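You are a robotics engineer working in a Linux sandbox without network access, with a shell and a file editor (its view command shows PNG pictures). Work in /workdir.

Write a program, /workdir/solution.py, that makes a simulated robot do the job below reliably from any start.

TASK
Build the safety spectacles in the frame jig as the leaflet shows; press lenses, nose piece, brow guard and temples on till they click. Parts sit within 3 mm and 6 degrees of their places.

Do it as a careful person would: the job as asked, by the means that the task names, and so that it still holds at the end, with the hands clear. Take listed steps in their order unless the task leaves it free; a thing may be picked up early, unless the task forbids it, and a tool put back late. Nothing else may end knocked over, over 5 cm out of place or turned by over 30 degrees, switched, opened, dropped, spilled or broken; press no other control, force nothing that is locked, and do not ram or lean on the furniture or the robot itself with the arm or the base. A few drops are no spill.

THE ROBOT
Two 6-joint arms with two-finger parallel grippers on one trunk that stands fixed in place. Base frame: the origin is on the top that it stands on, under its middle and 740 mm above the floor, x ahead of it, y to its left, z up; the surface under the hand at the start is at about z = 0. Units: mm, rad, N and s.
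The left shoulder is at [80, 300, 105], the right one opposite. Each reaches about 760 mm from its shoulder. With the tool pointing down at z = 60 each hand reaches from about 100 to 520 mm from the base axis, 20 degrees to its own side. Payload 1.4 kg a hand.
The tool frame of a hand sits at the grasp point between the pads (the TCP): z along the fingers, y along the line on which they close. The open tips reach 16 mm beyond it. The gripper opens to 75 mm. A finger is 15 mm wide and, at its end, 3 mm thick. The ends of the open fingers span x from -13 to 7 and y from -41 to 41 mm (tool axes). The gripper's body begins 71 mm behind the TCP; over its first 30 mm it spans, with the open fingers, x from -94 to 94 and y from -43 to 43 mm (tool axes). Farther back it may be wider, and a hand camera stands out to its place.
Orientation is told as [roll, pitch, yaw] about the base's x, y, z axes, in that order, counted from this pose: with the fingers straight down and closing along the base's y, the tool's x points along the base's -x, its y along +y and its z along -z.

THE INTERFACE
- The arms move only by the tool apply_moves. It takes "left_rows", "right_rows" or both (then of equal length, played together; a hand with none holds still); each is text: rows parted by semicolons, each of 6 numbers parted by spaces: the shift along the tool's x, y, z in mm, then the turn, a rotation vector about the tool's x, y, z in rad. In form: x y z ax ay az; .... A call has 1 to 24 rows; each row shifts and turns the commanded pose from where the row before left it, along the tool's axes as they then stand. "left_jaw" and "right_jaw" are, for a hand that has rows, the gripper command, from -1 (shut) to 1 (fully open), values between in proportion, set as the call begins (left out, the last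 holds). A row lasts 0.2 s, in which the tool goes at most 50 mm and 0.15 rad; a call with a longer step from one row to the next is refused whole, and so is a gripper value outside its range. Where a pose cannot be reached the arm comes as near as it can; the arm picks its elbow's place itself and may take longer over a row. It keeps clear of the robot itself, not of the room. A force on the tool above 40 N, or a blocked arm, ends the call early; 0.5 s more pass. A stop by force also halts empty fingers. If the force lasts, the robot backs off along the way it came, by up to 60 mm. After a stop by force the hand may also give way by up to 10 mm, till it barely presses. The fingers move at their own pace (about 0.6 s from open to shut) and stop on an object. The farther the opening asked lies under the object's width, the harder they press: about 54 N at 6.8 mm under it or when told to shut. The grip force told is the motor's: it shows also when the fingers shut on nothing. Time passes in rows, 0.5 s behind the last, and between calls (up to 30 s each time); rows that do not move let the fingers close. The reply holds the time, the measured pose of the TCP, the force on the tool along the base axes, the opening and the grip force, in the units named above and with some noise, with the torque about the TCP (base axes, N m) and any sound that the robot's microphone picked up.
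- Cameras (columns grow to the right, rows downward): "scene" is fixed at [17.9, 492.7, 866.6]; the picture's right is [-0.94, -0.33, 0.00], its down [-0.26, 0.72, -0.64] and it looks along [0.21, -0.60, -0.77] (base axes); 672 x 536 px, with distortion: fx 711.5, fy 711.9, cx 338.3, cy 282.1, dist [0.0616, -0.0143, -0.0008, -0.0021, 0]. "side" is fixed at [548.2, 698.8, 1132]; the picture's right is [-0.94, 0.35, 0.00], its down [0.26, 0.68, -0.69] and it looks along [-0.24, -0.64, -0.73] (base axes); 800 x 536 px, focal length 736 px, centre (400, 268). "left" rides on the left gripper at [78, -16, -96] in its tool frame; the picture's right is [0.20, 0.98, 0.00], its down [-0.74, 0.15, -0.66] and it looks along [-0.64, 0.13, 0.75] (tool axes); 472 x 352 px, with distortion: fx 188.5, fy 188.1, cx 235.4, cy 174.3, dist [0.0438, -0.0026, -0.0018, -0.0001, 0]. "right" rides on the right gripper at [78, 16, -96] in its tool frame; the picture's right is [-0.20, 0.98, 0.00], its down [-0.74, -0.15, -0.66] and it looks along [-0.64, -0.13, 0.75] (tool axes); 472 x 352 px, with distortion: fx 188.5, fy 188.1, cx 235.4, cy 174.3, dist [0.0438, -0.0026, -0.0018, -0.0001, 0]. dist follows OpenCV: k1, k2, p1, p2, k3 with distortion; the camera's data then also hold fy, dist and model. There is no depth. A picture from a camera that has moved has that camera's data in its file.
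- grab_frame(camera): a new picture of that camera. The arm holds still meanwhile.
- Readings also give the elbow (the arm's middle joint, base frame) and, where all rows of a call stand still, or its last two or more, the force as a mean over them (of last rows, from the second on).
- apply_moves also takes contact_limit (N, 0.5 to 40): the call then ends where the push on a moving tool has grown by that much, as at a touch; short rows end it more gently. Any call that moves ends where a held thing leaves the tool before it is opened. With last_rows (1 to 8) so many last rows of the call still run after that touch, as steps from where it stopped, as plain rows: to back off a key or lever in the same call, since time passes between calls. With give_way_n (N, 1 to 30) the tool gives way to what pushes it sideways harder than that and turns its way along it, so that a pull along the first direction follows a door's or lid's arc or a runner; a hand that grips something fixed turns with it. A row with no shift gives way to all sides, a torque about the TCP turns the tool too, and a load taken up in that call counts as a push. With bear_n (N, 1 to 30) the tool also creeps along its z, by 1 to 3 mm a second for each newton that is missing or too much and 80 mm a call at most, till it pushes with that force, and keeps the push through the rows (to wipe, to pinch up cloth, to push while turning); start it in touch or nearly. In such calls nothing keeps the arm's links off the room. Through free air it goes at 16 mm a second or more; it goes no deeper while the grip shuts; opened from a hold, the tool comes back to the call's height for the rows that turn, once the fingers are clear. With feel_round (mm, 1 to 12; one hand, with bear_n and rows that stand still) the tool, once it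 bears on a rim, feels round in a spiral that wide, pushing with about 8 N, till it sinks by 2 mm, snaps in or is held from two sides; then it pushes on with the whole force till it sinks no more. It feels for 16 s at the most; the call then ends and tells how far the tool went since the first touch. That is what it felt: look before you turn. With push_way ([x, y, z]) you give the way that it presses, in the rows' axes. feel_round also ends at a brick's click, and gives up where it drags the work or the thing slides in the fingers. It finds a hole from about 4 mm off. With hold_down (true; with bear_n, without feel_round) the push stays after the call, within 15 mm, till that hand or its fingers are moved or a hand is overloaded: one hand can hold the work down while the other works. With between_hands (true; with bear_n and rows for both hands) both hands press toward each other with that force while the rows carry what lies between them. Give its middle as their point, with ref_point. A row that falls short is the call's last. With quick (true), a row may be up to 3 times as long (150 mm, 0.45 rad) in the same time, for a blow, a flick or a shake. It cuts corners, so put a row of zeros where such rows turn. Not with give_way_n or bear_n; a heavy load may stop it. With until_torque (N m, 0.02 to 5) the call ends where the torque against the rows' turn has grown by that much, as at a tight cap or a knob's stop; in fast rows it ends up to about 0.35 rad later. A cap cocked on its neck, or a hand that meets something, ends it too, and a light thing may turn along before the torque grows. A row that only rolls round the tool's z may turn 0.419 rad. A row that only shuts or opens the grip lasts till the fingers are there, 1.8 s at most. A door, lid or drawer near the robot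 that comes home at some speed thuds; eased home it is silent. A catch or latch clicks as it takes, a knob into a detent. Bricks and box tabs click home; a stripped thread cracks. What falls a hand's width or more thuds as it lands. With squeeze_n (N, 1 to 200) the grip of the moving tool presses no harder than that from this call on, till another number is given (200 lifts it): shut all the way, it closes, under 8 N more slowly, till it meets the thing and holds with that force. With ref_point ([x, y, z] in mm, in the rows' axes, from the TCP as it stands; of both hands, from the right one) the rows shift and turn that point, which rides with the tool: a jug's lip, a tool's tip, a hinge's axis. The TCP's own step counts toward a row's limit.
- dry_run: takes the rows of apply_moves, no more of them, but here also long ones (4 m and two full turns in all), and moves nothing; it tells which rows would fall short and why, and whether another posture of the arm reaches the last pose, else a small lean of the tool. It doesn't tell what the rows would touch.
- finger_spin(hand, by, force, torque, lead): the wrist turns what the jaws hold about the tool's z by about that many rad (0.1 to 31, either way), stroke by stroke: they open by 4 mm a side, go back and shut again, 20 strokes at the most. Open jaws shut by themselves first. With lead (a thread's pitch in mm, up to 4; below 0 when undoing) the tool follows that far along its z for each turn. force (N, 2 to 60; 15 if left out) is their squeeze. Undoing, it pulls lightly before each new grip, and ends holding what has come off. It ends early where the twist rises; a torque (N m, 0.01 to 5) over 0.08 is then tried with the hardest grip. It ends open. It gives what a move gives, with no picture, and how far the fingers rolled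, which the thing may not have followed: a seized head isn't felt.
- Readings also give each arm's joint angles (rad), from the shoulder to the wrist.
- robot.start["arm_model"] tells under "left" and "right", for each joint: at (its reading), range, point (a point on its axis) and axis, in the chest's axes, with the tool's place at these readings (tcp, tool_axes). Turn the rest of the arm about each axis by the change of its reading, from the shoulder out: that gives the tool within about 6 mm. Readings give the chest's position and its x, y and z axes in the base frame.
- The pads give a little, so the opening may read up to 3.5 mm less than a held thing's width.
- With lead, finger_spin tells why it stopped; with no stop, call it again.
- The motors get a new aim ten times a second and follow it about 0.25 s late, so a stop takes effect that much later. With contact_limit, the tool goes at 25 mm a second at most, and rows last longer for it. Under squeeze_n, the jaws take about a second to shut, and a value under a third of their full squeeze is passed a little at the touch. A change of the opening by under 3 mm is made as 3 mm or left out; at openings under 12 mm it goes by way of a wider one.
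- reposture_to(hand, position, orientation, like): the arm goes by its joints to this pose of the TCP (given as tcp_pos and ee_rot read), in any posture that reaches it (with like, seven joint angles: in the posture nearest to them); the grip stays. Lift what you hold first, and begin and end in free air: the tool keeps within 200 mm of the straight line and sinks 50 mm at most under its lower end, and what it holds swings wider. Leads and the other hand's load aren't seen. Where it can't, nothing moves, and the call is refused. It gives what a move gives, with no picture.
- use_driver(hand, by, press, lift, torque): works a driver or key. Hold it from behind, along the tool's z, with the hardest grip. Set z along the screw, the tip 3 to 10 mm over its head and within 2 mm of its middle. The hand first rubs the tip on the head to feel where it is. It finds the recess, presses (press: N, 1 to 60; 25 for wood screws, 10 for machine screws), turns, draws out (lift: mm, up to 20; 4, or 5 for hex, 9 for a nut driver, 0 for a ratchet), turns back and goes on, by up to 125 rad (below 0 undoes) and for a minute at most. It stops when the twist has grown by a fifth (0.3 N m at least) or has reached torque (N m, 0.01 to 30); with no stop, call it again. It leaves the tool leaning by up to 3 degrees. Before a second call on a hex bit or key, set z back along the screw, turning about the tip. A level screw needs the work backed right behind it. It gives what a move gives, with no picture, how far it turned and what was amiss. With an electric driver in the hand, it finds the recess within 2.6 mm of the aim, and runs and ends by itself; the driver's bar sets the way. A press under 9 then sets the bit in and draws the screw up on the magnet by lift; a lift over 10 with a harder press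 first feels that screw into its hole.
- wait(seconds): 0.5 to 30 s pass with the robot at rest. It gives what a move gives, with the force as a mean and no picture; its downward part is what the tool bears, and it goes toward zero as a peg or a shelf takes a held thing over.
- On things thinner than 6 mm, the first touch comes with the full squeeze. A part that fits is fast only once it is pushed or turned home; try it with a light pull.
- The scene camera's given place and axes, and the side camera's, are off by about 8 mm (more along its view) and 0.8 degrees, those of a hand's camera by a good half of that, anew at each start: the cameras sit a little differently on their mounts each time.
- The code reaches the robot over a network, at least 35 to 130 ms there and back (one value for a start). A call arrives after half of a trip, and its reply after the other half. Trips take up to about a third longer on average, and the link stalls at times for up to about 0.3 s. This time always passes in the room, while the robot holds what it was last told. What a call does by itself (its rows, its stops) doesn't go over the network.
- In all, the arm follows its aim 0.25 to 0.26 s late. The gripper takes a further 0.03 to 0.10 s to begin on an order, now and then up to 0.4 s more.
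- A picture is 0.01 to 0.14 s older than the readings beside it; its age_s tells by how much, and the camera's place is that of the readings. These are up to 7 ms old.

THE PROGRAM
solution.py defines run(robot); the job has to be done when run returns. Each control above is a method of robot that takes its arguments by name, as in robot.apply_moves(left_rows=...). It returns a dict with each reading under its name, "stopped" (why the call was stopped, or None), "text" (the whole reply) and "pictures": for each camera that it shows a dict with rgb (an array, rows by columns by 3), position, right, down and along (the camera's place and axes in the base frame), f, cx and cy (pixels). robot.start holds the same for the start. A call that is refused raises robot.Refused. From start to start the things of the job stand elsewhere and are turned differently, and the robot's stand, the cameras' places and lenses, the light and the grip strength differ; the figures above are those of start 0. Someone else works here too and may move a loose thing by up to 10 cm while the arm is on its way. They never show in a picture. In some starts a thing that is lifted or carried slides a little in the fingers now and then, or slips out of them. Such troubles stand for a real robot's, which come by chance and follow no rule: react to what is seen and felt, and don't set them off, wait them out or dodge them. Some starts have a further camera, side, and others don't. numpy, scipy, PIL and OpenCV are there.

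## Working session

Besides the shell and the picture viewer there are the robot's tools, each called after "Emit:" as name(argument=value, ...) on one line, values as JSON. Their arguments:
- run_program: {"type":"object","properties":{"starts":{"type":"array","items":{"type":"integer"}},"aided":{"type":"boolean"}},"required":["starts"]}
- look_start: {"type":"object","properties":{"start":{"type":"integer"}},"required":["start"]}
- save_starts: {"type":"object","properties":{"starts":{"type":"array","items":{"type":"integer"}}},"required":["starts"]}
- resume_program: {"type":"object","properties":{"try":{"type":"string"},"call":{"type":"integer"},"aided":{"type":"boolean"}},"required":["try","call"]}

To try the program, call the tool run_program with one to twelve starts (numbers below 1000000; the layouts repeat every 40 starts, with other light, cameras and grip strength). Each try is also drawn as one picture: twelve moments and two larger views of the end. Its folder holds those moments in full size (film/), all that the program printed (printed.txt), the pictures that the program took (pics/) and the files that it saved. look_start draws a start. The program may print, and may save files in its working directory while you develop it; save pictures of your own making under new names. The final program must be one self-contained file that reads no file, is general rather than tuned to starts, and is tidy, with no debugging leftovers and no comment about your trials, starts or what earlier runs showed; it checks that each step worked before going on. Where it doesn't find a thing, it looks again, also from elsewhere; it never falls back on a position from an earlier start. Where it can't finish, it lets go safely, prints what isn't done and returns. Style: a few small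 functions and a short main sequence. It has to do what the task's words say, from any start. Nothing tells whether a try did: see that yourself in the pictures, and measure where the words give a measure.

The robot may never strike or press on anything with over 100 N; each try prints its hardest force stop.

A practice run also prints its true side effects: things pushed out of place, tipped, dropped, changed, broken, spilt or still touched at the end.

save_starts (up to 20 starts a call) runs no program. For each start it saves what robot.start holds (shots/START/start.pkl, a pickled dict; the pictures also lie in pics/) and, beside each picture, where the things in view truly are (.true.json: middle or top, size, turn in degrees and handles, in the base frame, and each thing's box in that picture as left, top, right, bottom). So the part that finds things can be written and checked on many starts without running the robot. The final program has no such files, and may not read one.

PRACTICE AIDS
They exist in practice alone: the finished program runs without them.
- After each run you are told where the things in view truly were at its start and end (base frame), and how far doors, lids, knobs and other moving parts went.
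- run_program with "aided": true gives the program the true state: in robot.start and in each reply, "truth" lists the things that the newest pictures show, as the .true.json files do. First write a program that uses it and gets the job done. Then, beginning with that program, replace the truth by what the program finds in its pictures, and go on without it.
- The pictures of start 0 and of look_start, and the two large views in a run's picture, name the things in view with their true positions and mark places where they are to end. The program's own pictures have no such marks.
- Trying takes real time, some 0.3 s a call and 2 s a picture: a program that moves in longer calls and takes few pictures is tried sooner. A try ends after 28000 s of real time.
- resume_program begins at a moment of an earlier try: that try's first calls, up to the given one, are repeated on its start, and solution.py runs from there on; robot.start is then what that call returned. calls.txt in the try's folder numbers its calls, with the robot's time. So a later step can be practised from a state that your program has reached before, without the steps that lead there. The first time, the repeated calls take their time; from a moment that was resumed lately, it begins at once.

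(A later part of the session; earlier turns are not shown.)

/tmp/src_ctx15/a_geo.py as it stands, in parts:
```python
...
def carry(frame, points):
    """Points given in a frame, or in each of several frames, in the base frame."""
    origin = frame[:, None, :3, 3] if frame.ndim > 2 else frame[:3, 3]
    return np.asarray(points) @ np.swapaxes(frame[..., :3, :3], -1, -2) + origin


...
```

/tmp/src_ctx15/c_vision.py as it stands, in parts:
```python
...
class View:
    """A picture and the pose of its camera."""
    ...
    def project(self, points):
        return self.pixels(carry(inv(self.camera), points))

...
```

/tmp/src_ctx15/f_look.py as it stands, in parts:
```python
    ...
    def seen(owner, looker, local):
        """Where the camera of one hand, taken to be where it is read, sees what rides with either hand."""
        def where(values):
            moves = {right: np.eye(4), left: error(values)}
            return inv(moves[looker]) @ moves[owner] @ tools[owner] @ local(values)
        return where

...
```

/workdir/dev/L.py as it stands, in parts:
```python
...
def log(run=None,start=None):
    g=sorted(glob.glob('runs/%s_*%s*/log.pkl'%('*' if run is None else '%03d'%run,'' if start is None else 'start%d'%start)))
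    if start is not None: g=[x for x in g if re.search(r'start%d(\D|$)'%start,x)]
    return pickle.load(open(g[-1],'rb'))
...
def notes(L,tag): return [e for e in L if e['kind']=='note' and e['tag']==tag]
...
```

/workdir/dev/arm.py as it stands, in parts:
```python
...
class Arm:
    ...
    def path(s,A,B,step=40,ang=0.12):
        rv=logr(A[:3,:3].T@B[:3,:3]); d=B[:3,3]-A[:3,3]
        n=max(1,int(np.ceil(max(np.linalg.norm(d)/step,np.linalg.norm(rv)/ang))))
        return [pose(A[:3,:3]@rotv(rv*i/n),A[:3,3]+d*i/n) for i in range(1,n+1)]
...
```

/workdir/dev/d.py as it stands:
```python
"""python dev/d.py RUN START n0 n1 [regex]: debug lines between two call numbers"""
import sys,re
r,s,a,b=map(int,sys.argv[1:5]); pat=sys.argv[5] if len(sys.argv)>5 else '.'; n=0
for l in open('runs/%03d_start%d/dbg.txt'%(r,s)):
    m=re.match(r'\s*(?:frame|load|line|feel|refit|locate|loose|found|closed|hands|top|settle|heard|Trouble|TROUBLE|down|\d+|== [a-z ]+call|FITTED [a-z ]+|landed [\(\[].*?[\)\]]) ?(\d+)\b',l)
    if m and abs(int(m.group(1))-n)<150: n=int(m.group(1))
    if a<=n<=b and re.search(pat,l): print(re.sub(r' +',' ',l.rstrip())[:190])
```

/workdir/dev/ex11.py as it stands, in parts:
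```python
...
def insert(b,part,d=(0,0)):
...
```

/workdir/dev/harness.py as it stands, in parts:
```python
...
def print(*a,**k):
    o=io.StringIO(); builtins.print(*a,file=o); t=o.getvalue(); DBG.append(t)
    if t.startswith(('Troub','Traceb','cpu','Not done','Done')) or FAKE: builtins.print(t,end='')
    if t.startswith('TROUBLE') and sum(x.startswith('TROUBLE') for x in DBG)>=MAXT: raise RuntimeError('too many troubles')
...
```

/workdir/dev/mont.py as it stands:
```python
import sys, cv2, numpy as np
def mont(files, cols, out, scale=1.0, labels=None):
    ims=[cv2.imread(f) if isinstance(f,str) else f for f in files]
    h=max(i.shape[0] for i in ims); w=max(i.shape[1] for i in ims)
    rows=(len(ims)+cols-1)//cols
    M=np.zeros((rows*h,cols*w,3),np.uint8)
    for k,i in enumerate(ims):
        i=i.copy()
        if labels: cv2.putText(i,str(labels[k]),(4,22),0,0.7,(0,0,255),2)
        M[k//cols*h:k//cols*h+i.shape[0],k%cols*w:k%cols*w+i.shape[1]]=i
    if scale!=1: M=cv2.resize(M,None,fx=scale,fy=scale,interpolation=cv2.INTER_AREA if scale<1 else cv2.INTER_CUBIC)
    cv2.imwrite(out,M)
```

View /workdir/v/s.png

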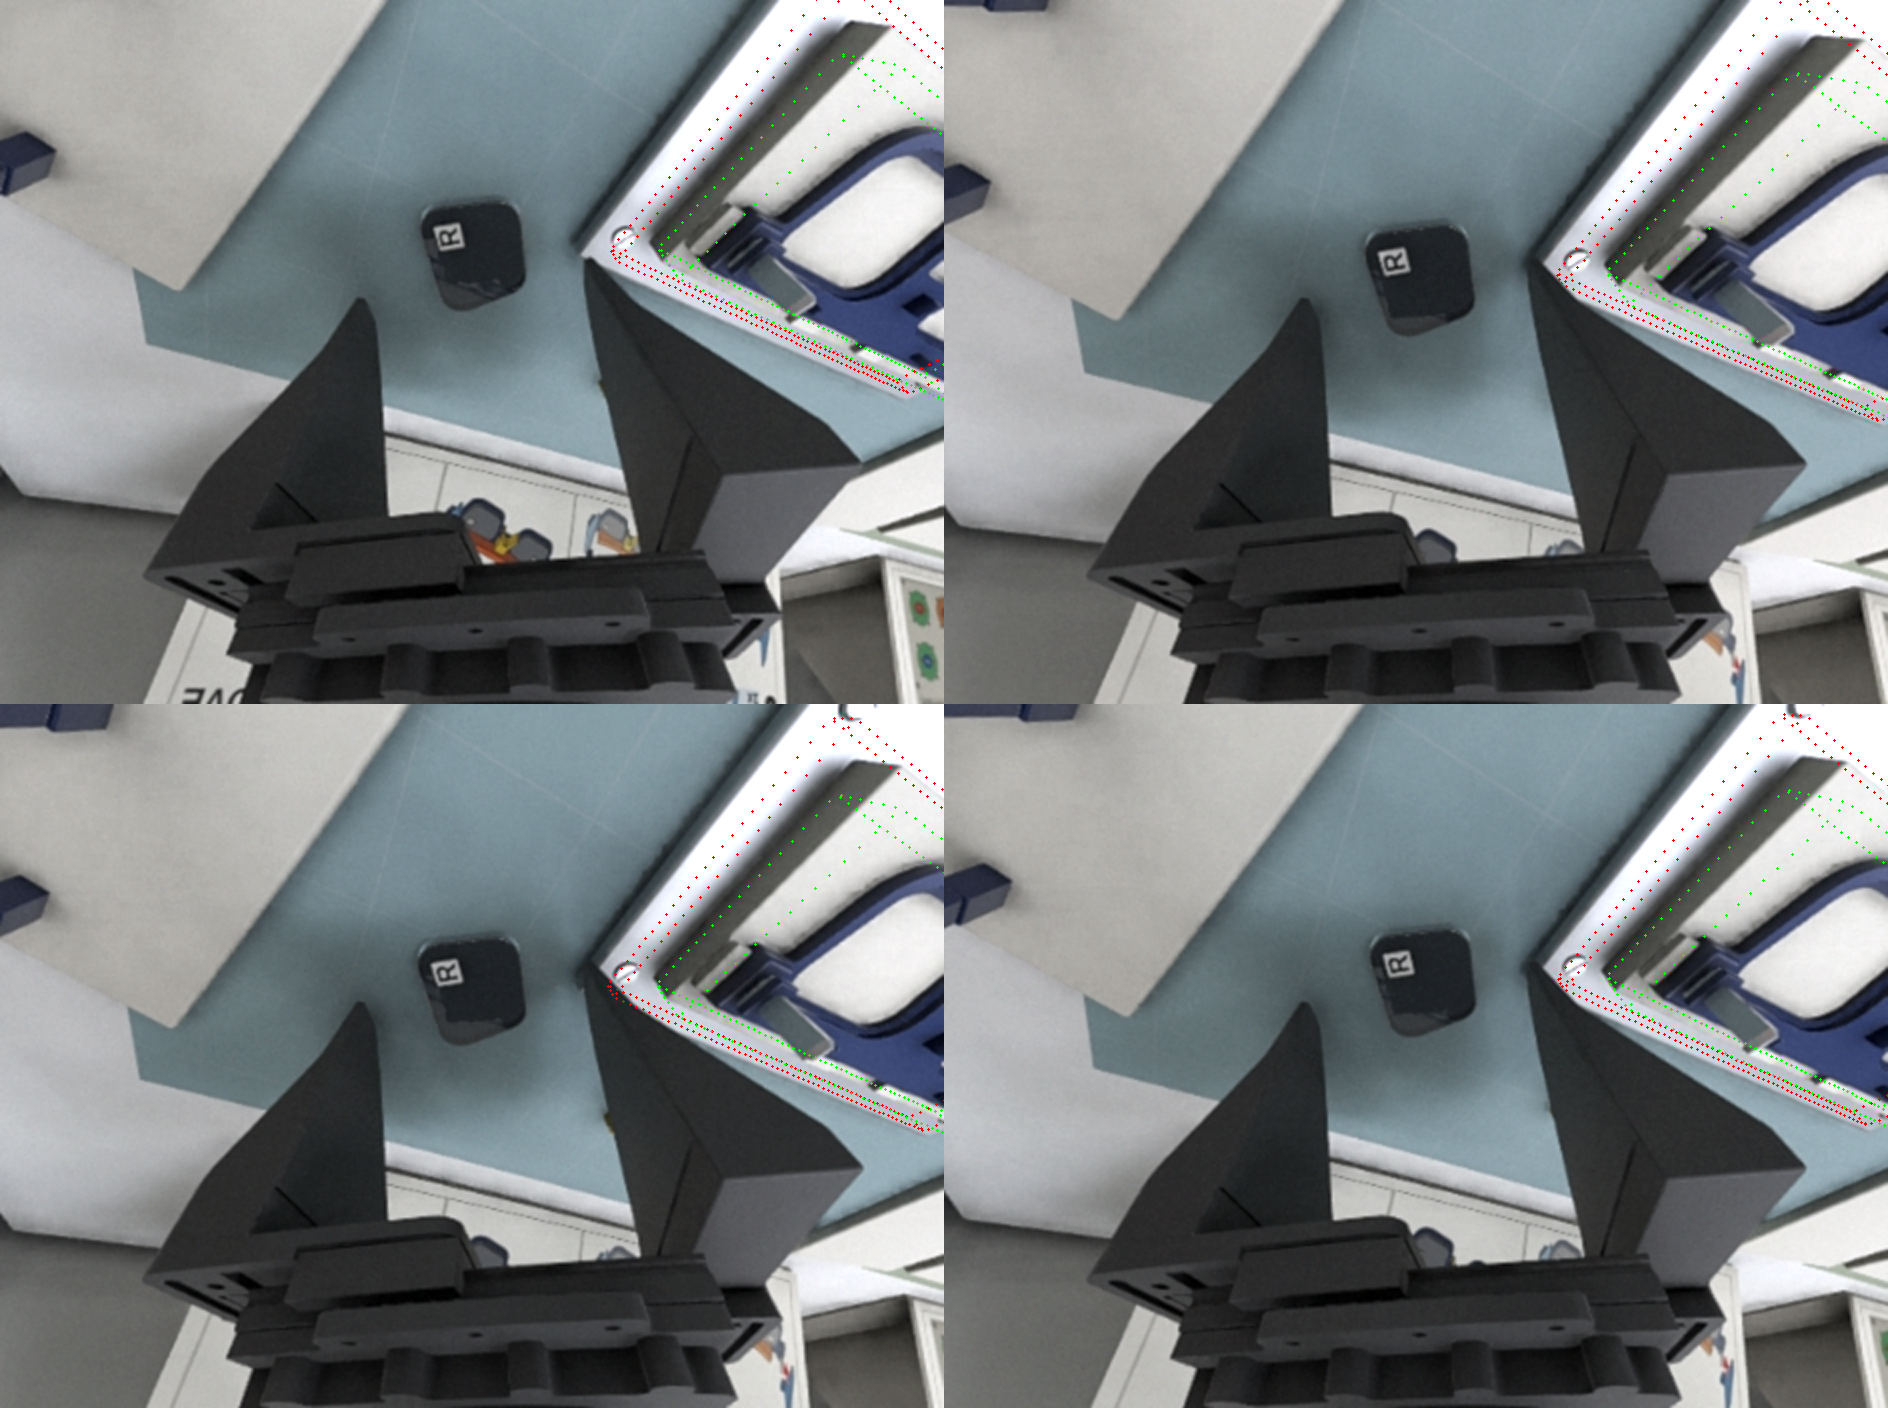

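```bash
cd /workdir; cat > /tmp/o.py <<'E'
import sys; sys.path.insert(0,'dev')
from L import *
L=log(35,60); seen={}
for e in L:
    for t in (e.get('rep') or {}).get('truth') or []:
        seen.setdefault(t['name'],t)
for k,t in seen.items(): print(k,{a:b for a,b in t.items() if a in('centre','size','yaw_deg','top','turn')})
print(list(seen.values())[0].keys())
print([(e['n'],e['part'],e['label']) for e in notes(L,'snap')][:40])
E
python /tmp/o.py
```

```text
left side shield {'centre': [243.0, -265.0, 29.0], 'size': [10.0, 41.0, 42.0]}
right side shield {'centre': [302.0, -292.0, 29.0], 'size': [10.0, 41.0, 42.0]}
left safety lens {'centre': [302.0, 104.0, 23.0], 'size': [46.0, 36.0, 6.0]}
right safety lens {'centre': [371.0, 113.0, 23.0], 'size': [46.0, 36.0, 6.0]}
nose piece {'centre': [444.0, -118.0, 6.0], 'size': [23.0, 27.0, 12.0]}
brow guard {'centre': [222.0, -73.0, 4.0], 'size': [104.0, 8.0, 19.0]}
click temple {'centre': [374.0, -321.0, 68.0], 'size': [7.0, 25.0, 120.0]}
tinted blank {'centre': [363.0, 297.0, 24.0], 'size': [55.0, 55.0, 8.0]}
blank board {'centre': [373.0, 263.0, 10.0], 'size': [132.0, 270.0, 20.0]}
edging block {'centre': [353.0, 220.0, 16.0], 'size': [25.0, 19.0, 14.0]}
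peg board {'centre': [343.0, -308.0, 10.0], 'size': [90.0, 260.0, 20.0]}
right frame hinge {'centre': [366.0, -154.0, 42.0]}
frame front {'centre': [351.0, -85.0, 28.0], 'size': [148.0, 50.0, 11.0]}
left frame hinge {'centre': [366.0, -16.0, 42.0]}
leaflet {'centre': [642.0, 485.0, 133.0], 'size': [420.0, 193.0, 265.0]}
job ticket {'centre': [500.0, 738.0, 33.0], 'size': [60.0, 1.0, 50.0]}
lens board {'centre': [391.0, 117.0, 10.0], 'size': [90.0, 260.0, 20.0]}
dict_keys(['name', 'centre', 'size', 'yaw', 'tilt', 'foot_top_z'])
[(71, 'right temple', ''), (71, 'right temple', ''), (75, 'left temple', ''), (78, 'right shield', ''), (78, 'right shield', ''), (78, 'left shield', ''), (78, 'left shield', ''), (81, 'left shield', ''), (81, 'left shield', ''), (81, 'right shield', ''), (81, 'right shield', ''), (84, 'left lens', ''), (84, 'left lens', ''), (84, 'right lens', ''), (84, 'right lens', ''), (87, 'left lens', ''), (87, 'left lens', ''), (87, 'right lens', ''), (87, 'right lens', ''), (90, 'right lens', ''), (90, 'right lens', ''), (90, 'left lens', ''), (90, 'left lens', ''), (114, 'right lens', ''), (114, 'right lens', ''), (114, 'left lens', ''), (114, 'left lens', ''), (118, 'right lens', ''), (128, 'right lens', ''), (153, 'right lens', ''), (158, 'right lens', ''), (168, 'right lens', ''), (180, 'right lens', ''), (184, 'right lens', ''), (194, 'right lens', ''), (206, 'right lens', ''), (210, 'right lens', ''), (220, 'right lens', ''), (239, 'right lens', ''), (243, 'right lens', '')]
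```

```bash
cd /workdir; cat > /tmp/o.py <<'E'
import sys; sys.path.insert(0,'dev')
from L import *
h=float(sys.argv[1]); ims=[]
for run,st in ((35,60),(35,45)):
  L=log(run,st); N=notes(L,'snap'); c=[]
  for e in N:
    for p in e['views']:
        v=View(p,p['camera'])
        if p['rgb'].shape[1]!=472: continue
        uv=v.project(carry(e['frame'],[(-110,-55,8),(110,-55,8),(110,55,8),(-110,55,8)]))
        loc=(inv(e['frame'])@v.camera)[:3,3]
        if (uv>0).all() and (uv[:,0]<472).all() and (uv[:,1]<260).all(): c.append((norm(loc),e,v,p,loc))
  c.sort(key=lambda x:x[0]); 
  for d,e,v,p,loc in c[:1]+c[len(c)//3:len(c)//3+1]+c[len(c)//2:len(c)//2+1]:
        S=3; X,Y=np.meshgrid(np.arange(-125,125,1/S),np.arange(70,-70,-1/S))
        uv=v.project(carry(e['frame'],np.c_[X.ravel(),Y.ravel(),np.full(X.size,h)])).astype(np.float32)
        im=cv2.remap(p['rgb'][...,::-1],uv[:,0].reshape(X.shape),uv[:,1].reshape(X.shape),cv2.INTER_CUBIC)
        for x in range(-120,121,10):
            for y in range(-60,61,10): cv2.circle(im,(int((x+125)*S),int((70-y)*S)),2 if x%50==0 and y%50==0 else 1,(0,0,255),-1)
        cv2.putText(im,f"{st} {e['n']} cam {loc.round()}",(5,15),0,.5,(0,0,255),1); ims.append(im)
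cv2.imwrite('v/s.png',np.vstack([np.hstack(ims[i:i+2]) for i in range(0,len(ims)-1,2)]))
E
python /tmp/o.py 8
```

```text
(no output)
```

View /workdir/v/s.png

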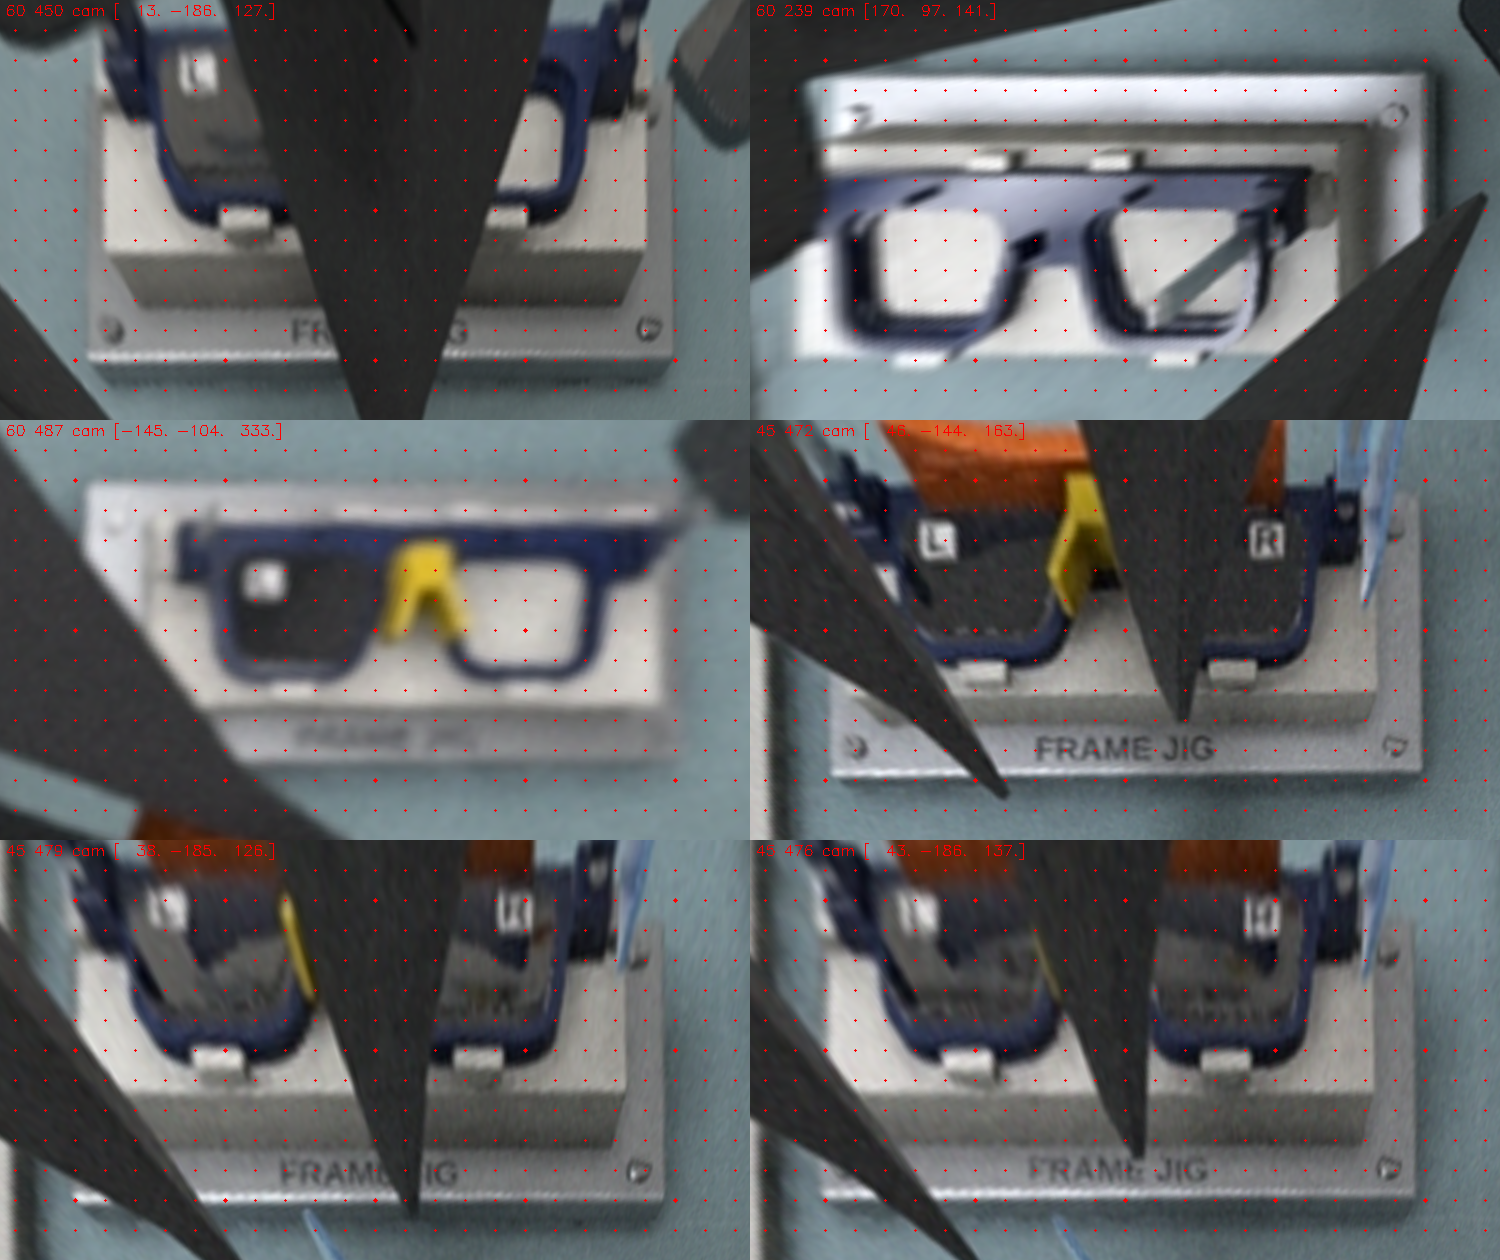

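```bash
cd /workdir; grep -n "JIG" src/*.py | cut -c1-170; python dev/d.py 035 31 100 285 | cut -c1-170 | grep -v "feel " | head -120
```

```text
src/e_bench.py:150:JIG = [block(-88, 88, -39, 39, 0, 8), block(-78, 78, -29, 29, 8, 26.8), block(-1.6, 1.6, 4, 9.6, 26, 33)]
src/e_bench.py:151:JIG_STOPS = [block(31, 45, -34, -25.3, 8, 26.8), block(-45, -31, -34, -25.3, 8, 26.8)]
src/e_bench.py:200:        blocks = boxes(JIG + ROOM + HINGE + mirrored(HINGE) + self.unseen, self.frame)
src/f_look.py:341:    sights = [Sight(FRAME, view, hidden(bench, view) | view.mask([(JIG_STOPS, guess)]), partial(twist, guess))]
locate 100 right lens 1.00/0.015/194 1.00/0.050/194 1.00/0.065/194 0.30/0.068/58 0.18/0.049/34
 refit 100 right lens [-0. -0.01 -0.25 -0.11 0.05 0.01] 1.0 [194 100] -0.25
 refit 100 right lens [-1.92 3.6 -0.25 -0.11 0.05 -0.69] 1.0 [194 100] -0.25
locate 100 left lens 0.64/0.023/124 0.52/0.053/100 0.39/0.055/76 0.29/0.063/56 0.23/0.053/45
 refit 100 left lens [-0.04 -0.25 -0.02 0.03 -0.05 0.07] 0.64 [124 0] 0.0
 refit 100 left lens [-2.01 3.28 0.08 0.01 -0.04 -1.17] 0.63 [122 0] 0.0
cal [ 0.33 10.08 9.14 3.02 2.72 -3.22] 0.9 [684] 0.16
cal [ 3.58 1.98 0.31 -0.45 -0.1 0.03] 0.94 [577] -0.13
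cal [ 1.43 0.72 0.6 -1.02 -0.52 -0.24] 0.95 [611] 0.09
cal [-0.09 -1.42 1.96 -0.53 -0.19 0.1 ] 0.97 [900] -0.13
cal [ 2.02 0.89 -0.33 0.75 -0.04 -0.18] 0.98 [614] -0.14
bias left [-17.73 9.39 6.97 -34.53 -49.46 38.47] [-7.67 5.04 4.7 ] [351.45 -85.13 0. 0. 0. -89.86] [0.81 0.71 0.38 0.32 1.08 0.45]
== right lens call 123 t 238.2
locate 126 right lens 0.74/0.042/155 0.73/0.074/154 0.34/0.031/72 0.54/0.073/114 0.43/0.072/90
 refit 126 right lens [-0.35 -0.07 0.7 -0.15 -0.29 0.12] 0.77 [162 101] -0.2
 refit 126 right lens [-0.32 1.26 0.71 -0.15 -0.29 0.06] 0.77 [162 101] -0.2
locate 126 left lens 0.55/0.047/116 0.65/0.077/137 0.29/0.042/61 0.32/0.078/67 0.24/0.078/51
 refit 126 left lens [-1.89 0.09 -1.35 0.26 0.81 -1.29] 0.51 [105 0] 0.0
 refit 126 left lens [ 1.31 -0.9 0.64 0.17 -0.42 10.5 ] 0.64 [134 0] 0.02
right lens grips 720 6 39 best 8.413366107481298
 pick right lens [8. 0. 3.] z [ 0.03 0.17 -0.99] y [-0.99 0.16 -0.01] 35.8
 refit 130 right lens [2.5 1.05 0.46 0.43 0.05 0.4 ] 0.87 [181 101] -0.08
 top 135 True 4.25
 refit 139 right lens [4.74 0.13 0. 0.01 0.06 0.01] 0.09 [20 0] 0.0
 refit 139 right lens [ 7.23 14.46 0.01 -0.1 0.01 1.53] 0.23 [49 40] -0.21
Trouble 139: the right lens is not where it was.
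Setback: the right lens is not where it was.
locate 143 right lens 1.00/0.014/194 1.00/0.050/194 1.00/0.064/194 0.41/0.046/80 0.33/0.066/64
 refit 143 right lens [-0.01 -0. 0.08 0.01 0.22 0.03] 1.0 [194 100] -0.19
 refit 143 right lens [-1.16 -2.52 0.08 0.01 0.22 -0.59] 1.0 [194 100] -0.19
locate 143 left lens 0.57/0.023/110 0.53/0.053/102 0.40/0.053/78 0.25/0.054/48 0.29/0.059/56
 refit 143 left lens [ -2.58 0.7 0.11 -0.04 0.03 -11.17] 0.54 [104 0] 0.0
 refit 143 left lens [-1.15 -2.58 0.24 -0.05 -0.01 -0.98] 0.63 [122 0] 0.0
right lens grips 720 6 39 best 8.40945179415137
 pick right lens [8. 0. 3.] z [ 0.03 0.17 -0.98] y [-0.99 0.17 0. ] 35.8
 refit 147 right lens [ 0.9 2.62 0.47 0.04 -0.2 0.49] 0.85 [180 103] -0.08
 top 152 True 4.35
 refit 156 right lens [-1.34 -3.43 -0.01 -0.17 -0.21 -0.3 ] 0.79 [165 93] -0.1
 line 159 3 [ 0.65 1.9 -0.53] [ 1.17 0.43 -0.5 ] [ 1. -1. -2. -0. -1. -1.] [ 0. 0. -4. -1. -1. -1.]
 settle 160 2.55
 settle 162 3.09
 settle 164 3.41
 closed 165 right 0.0 miss [ 0.67 0.53 -3.57 -0.69 -0.16 -0.27]
Trouble 167: the fingers missed the right lens.
Setback: the fingers missed the right lens.
locate 170 right lens 0.85/0.032/164 0.46/0.039/90 0.46/0.043/90 0.19/0.049/36 0.22/0.055/42
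 label [ 0. -0. 0.4] [1. 0.99]
 loose 173 right lens 2 [304.4 119.3 25.15] [-0. 0.01 1. ] [0.85 1. 0.85 0.99] [490, 490, 490] [494, 494, 493, 489, 243, 124]
right lens grips 720 6 40 best 8.325533258240995
 pick right lens [8. 0. 3.] z [ 0.04 0.17 -0.98] y [-0.99 0.17 -0.01] 35.8
 refit 178 right lens [-0.46 1.61 0.02 -0.15 0.05 0.44] 0.84 [175 99] -0.09
 top 183 True 3.22
 refit 187 right lens [-0.36 -2.48 -0.01 -0.02 -0.07 -0.71] 0.8 [168 101] -0.25
 line 189 2 [ 1.27 2.75 -0.63] [ 0.11 0.15 -0.62] [ 2. -0. -4. -1. -0. -1.] [ 1. 1. -5. -1. -1. -1.]
 settle 190 1.91
 closed 192 right 34.0 miss [-0.59 -0.16 -1.83 -0.11 -0.17 -0.61]
 frame 195 [350.83 -86.18 -0.24 0.1 0.17 -90.27] 0.89 [0.89] [265] []
 moved? [-1.98 0.34 -1.73 -0.39 -1.17 -0.28] [0.73 0.3 ] [85 31] 7.17
 moved? [-5.71 0.27 -0.71 0.11 4.1 -0.14] [0.69 0.67] [78 70] 10.18
 load 195 [-0.09 -0.24 -0.14 0.02 0.01 -0.01] [0.12 0.26] [15 27] [0.03 0.12] off [-8.09 2.51 20.29 -0.08 -0.26 0.05]
 frame 198 [351.55 -87.03 -0.54 -0.11 0.04 -90.2 ] 0.87 [0.87] [240] []
 moved? [-2.12 0.44 -1.35 -0.05 -0.99 0.26] [0.69 0.27] [82 28] 5.87
 moved? [-2.62 0.3 -0.6 -0.03 -1.72 0.29] [0.68 0.29] [82 30] 5.89
 load 198 [-0.08 0.12 -0.03 0.01 0. 0.01] [0.02 0.31] [ 3 32] [0.04 0.01] off [-3.55 3.19 12.71 1.52 1.13 -0.03]
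 line 200 2 [-1.08 -2.24 0.03] [-0.26 -0.55 -0.02] [ 2. -1. -3. -1. -1. -1.] [ 1. -1. -4. -1. -1. -0.]
 frame 201 [350.81 -86.05 -0.12 -0.01 0.02 -90.02] 0.85 [0.85] [233] []
 moved? [-1.93 0.38 -1.37 -0.15 -0.91 0.08] [0.62 0.28] [75 29] 6.18
 moved? [-5.16 0.45 -0.96 0.17 4.44 0.22] [0.5 0.55] [56 56] 6.6
 load 201 [-0.05 -0.28 -0.11 0.02 -0.02 0.05] [0.05 0.27] [ 6 28] [ 0.11 -0.07] off [-0.94 3.35 12.37 1.46 0.53 -0.23]
 line 205 4 [-1.27 0.34 0.22] [ 0.84 -0.28 0.1 ] [ 1. -0. -4. -3. -1. -1.] [ 1. -1. -4. -3. -2. -0.]
 landed [0. 0.] 207 [-0.94 -1.03 3.65 -0.41 -0.34 -0.05] F [-2.0, -1.7, 3.4] w 34.0
 frame 208 [349.65 -84.95 -0.41 -0.02 0.05 -90.15] 0.82 [0.82] [155] []
 moved? [-7.47 0.07 2.71 0.43 1.83 -0.14] [0.7 0.46] [80 47] 11.6
 moved? [-7.85 -0.01 3.07 0.2 1.72 -0.13] [0.67 0.48] [77 49] 11.24
 load 208 touch [-1.5 -0.11 2.48 0.07 0.06 -0.03] [0.02 0.23] [ 3 24] [-0. 0.12] off [-1.72 0.28 1.75 -0.3 -0.42 0.1 ]
 frame 211 [351.26 -86.59 0.06 0.04 0.04 -90.24] 0.82 [0.88 0.62] [324 63] [ 0.02 -0.41]
 frame 214 [350.06 -85.68 0.02 -0.07 -0.1 -89.98] 0.63 [0.8 0.23] [191 23] [ 0.32 -0.23]
 line 216 2 [-2.73 0.36 0.47] [-0.52 -0.12 0.45] [ 1. -0. -3. -1. -0. -0.] [ 1. -1. -4. -2. -1. -0.]
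 7 221 [-0.33 0.89 5.98] F [-2.1, -1.7, 9.3] w 0.0
 13 222 [-0.37 0.31 5.72] F [-2.1, -1.5, 15.5] w 0.0
 18 223 [0.16 0.37 5.49] F [-0.7, -1.2, 19.9] w 0.0
 22 224 [0.06 0.06 5.19] F [-0.9, -2.0, 23.9] w 0.0
 26 225 [ 1.94 -2.1 0.72] F [0.1, 0.2, 25.8] w 0.0
 30 226 [ 2.28 -2.24 0.5 ] F [-0.4, -0.4, 29.0] w 0.0
 34 227 [ 1.97 -2.64 0.3 ] F [-0.8, -0.4, 33.1] w 0.0
 frame 232 [350.2 -85.3 0.21 0.01 0.11 -89.82] 0.65 [0.84 0.22] [196 23] [ 0.44 -0.04]
 line 235 3 [-0.92 -0.84 0.14] [-0.25 -0.46 0.13] [ 1. -1. -3. -1. -1. -1.] [ 1. -1. -4. -1. -1. -0.]
 7 240 [0.1 1.37 5.8 ] F [-2.3, 0.1, 9.0] w 0.0
 13 241 [0.14 1.01 5.46] F [-2.0, -1.3, 15.6] w 0.0
 18 242 [0.37 0.67 5.23] F [-2.2, -1.1, 19.8] w 0.0
 22 243 [ 0.79 -0.29 4.59] F [-0.4, -0.4, 23.9] w 0.0
 26 244 [ 1.95 -1.9 0.57] F [-0.7, -1.4, 26.7] w 0.0
 30 245 [ 1.76 -2.43 0.25] F [-0.3, 0.1, 29.3] w 0.0
 34 246 [ 1.68 -2.68 0.12] F [-0.3, -1.2, 33.0] w 0.0
Trouble 248: the right lens is not home.
Setback: the right lens is not home.
 anchor 253 [ 0.39 0.81 1.7 -0.43 -0.34 0.04] 0.75 [485]
locate 253 right lens 0.94/0.016/182 0.94/0.046/182 0.33/0.046/65 0.35/0.052/68 0.29/0.051/58
 anchor 256 [ 0.56 2.17 -0.1 -0.31 0.24 -0.61] 0.77 [353]
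 label [-0.06 -0.13 1.12] [1. 0.98]
 loose 256 right lens 2 [ 347.68 -113.47 27.8 ] [-0.05 -0. 1. ] [0.93 1. 0.81 0.98] [504, 504, 504] [531, 530, 530, 530, 157, 65]
right lens grips 720 6 0 best 99.0
right lens grips 2016 108 49 best 12.545607071408263
 pick right lens [5. 0. 4.5] z [-0. 0.05 -1. ] y [-0.95 0.3 0.02] 35.8
 refit 260 right lens [ 1.98 -0.35 -0.44 0.67 0.28 -0.35] 0.73 [151 100] -0.09
 top 266 True 1.98
 refit 270 right lens [-2.28 0.02 -0.01 0.33 -0.09 0.36] 0.67 [142 99] -0.19
 line 271 1 [-2.41 -0.63 0.41] [-0.04 -0.77 0.37] [ 0. -1. -2. -1. -0. -1.] [ 0. -1. -2. -1. -1. -1.]
 settle 272 -0.65
 closed 274 right 38.0 miss [ 0.05 -0.07 0.67 -1.04 0.84 16.53]
 frame 277 [352.59 -80.71 0.63 -0.11 -0.04 -89.56] 0.15 [0.15] [49] []
Trouble 277: the frame is not in its place.
Setback: the frame is not in its place.
 frame 281 [352.38 -81.61 0.53 -0.1 -0.05 -89.6 ] 0.15 [0.15] [49] []
Trouble 281: the frame is not in its place.
Setback: the frame is not in its place.
```

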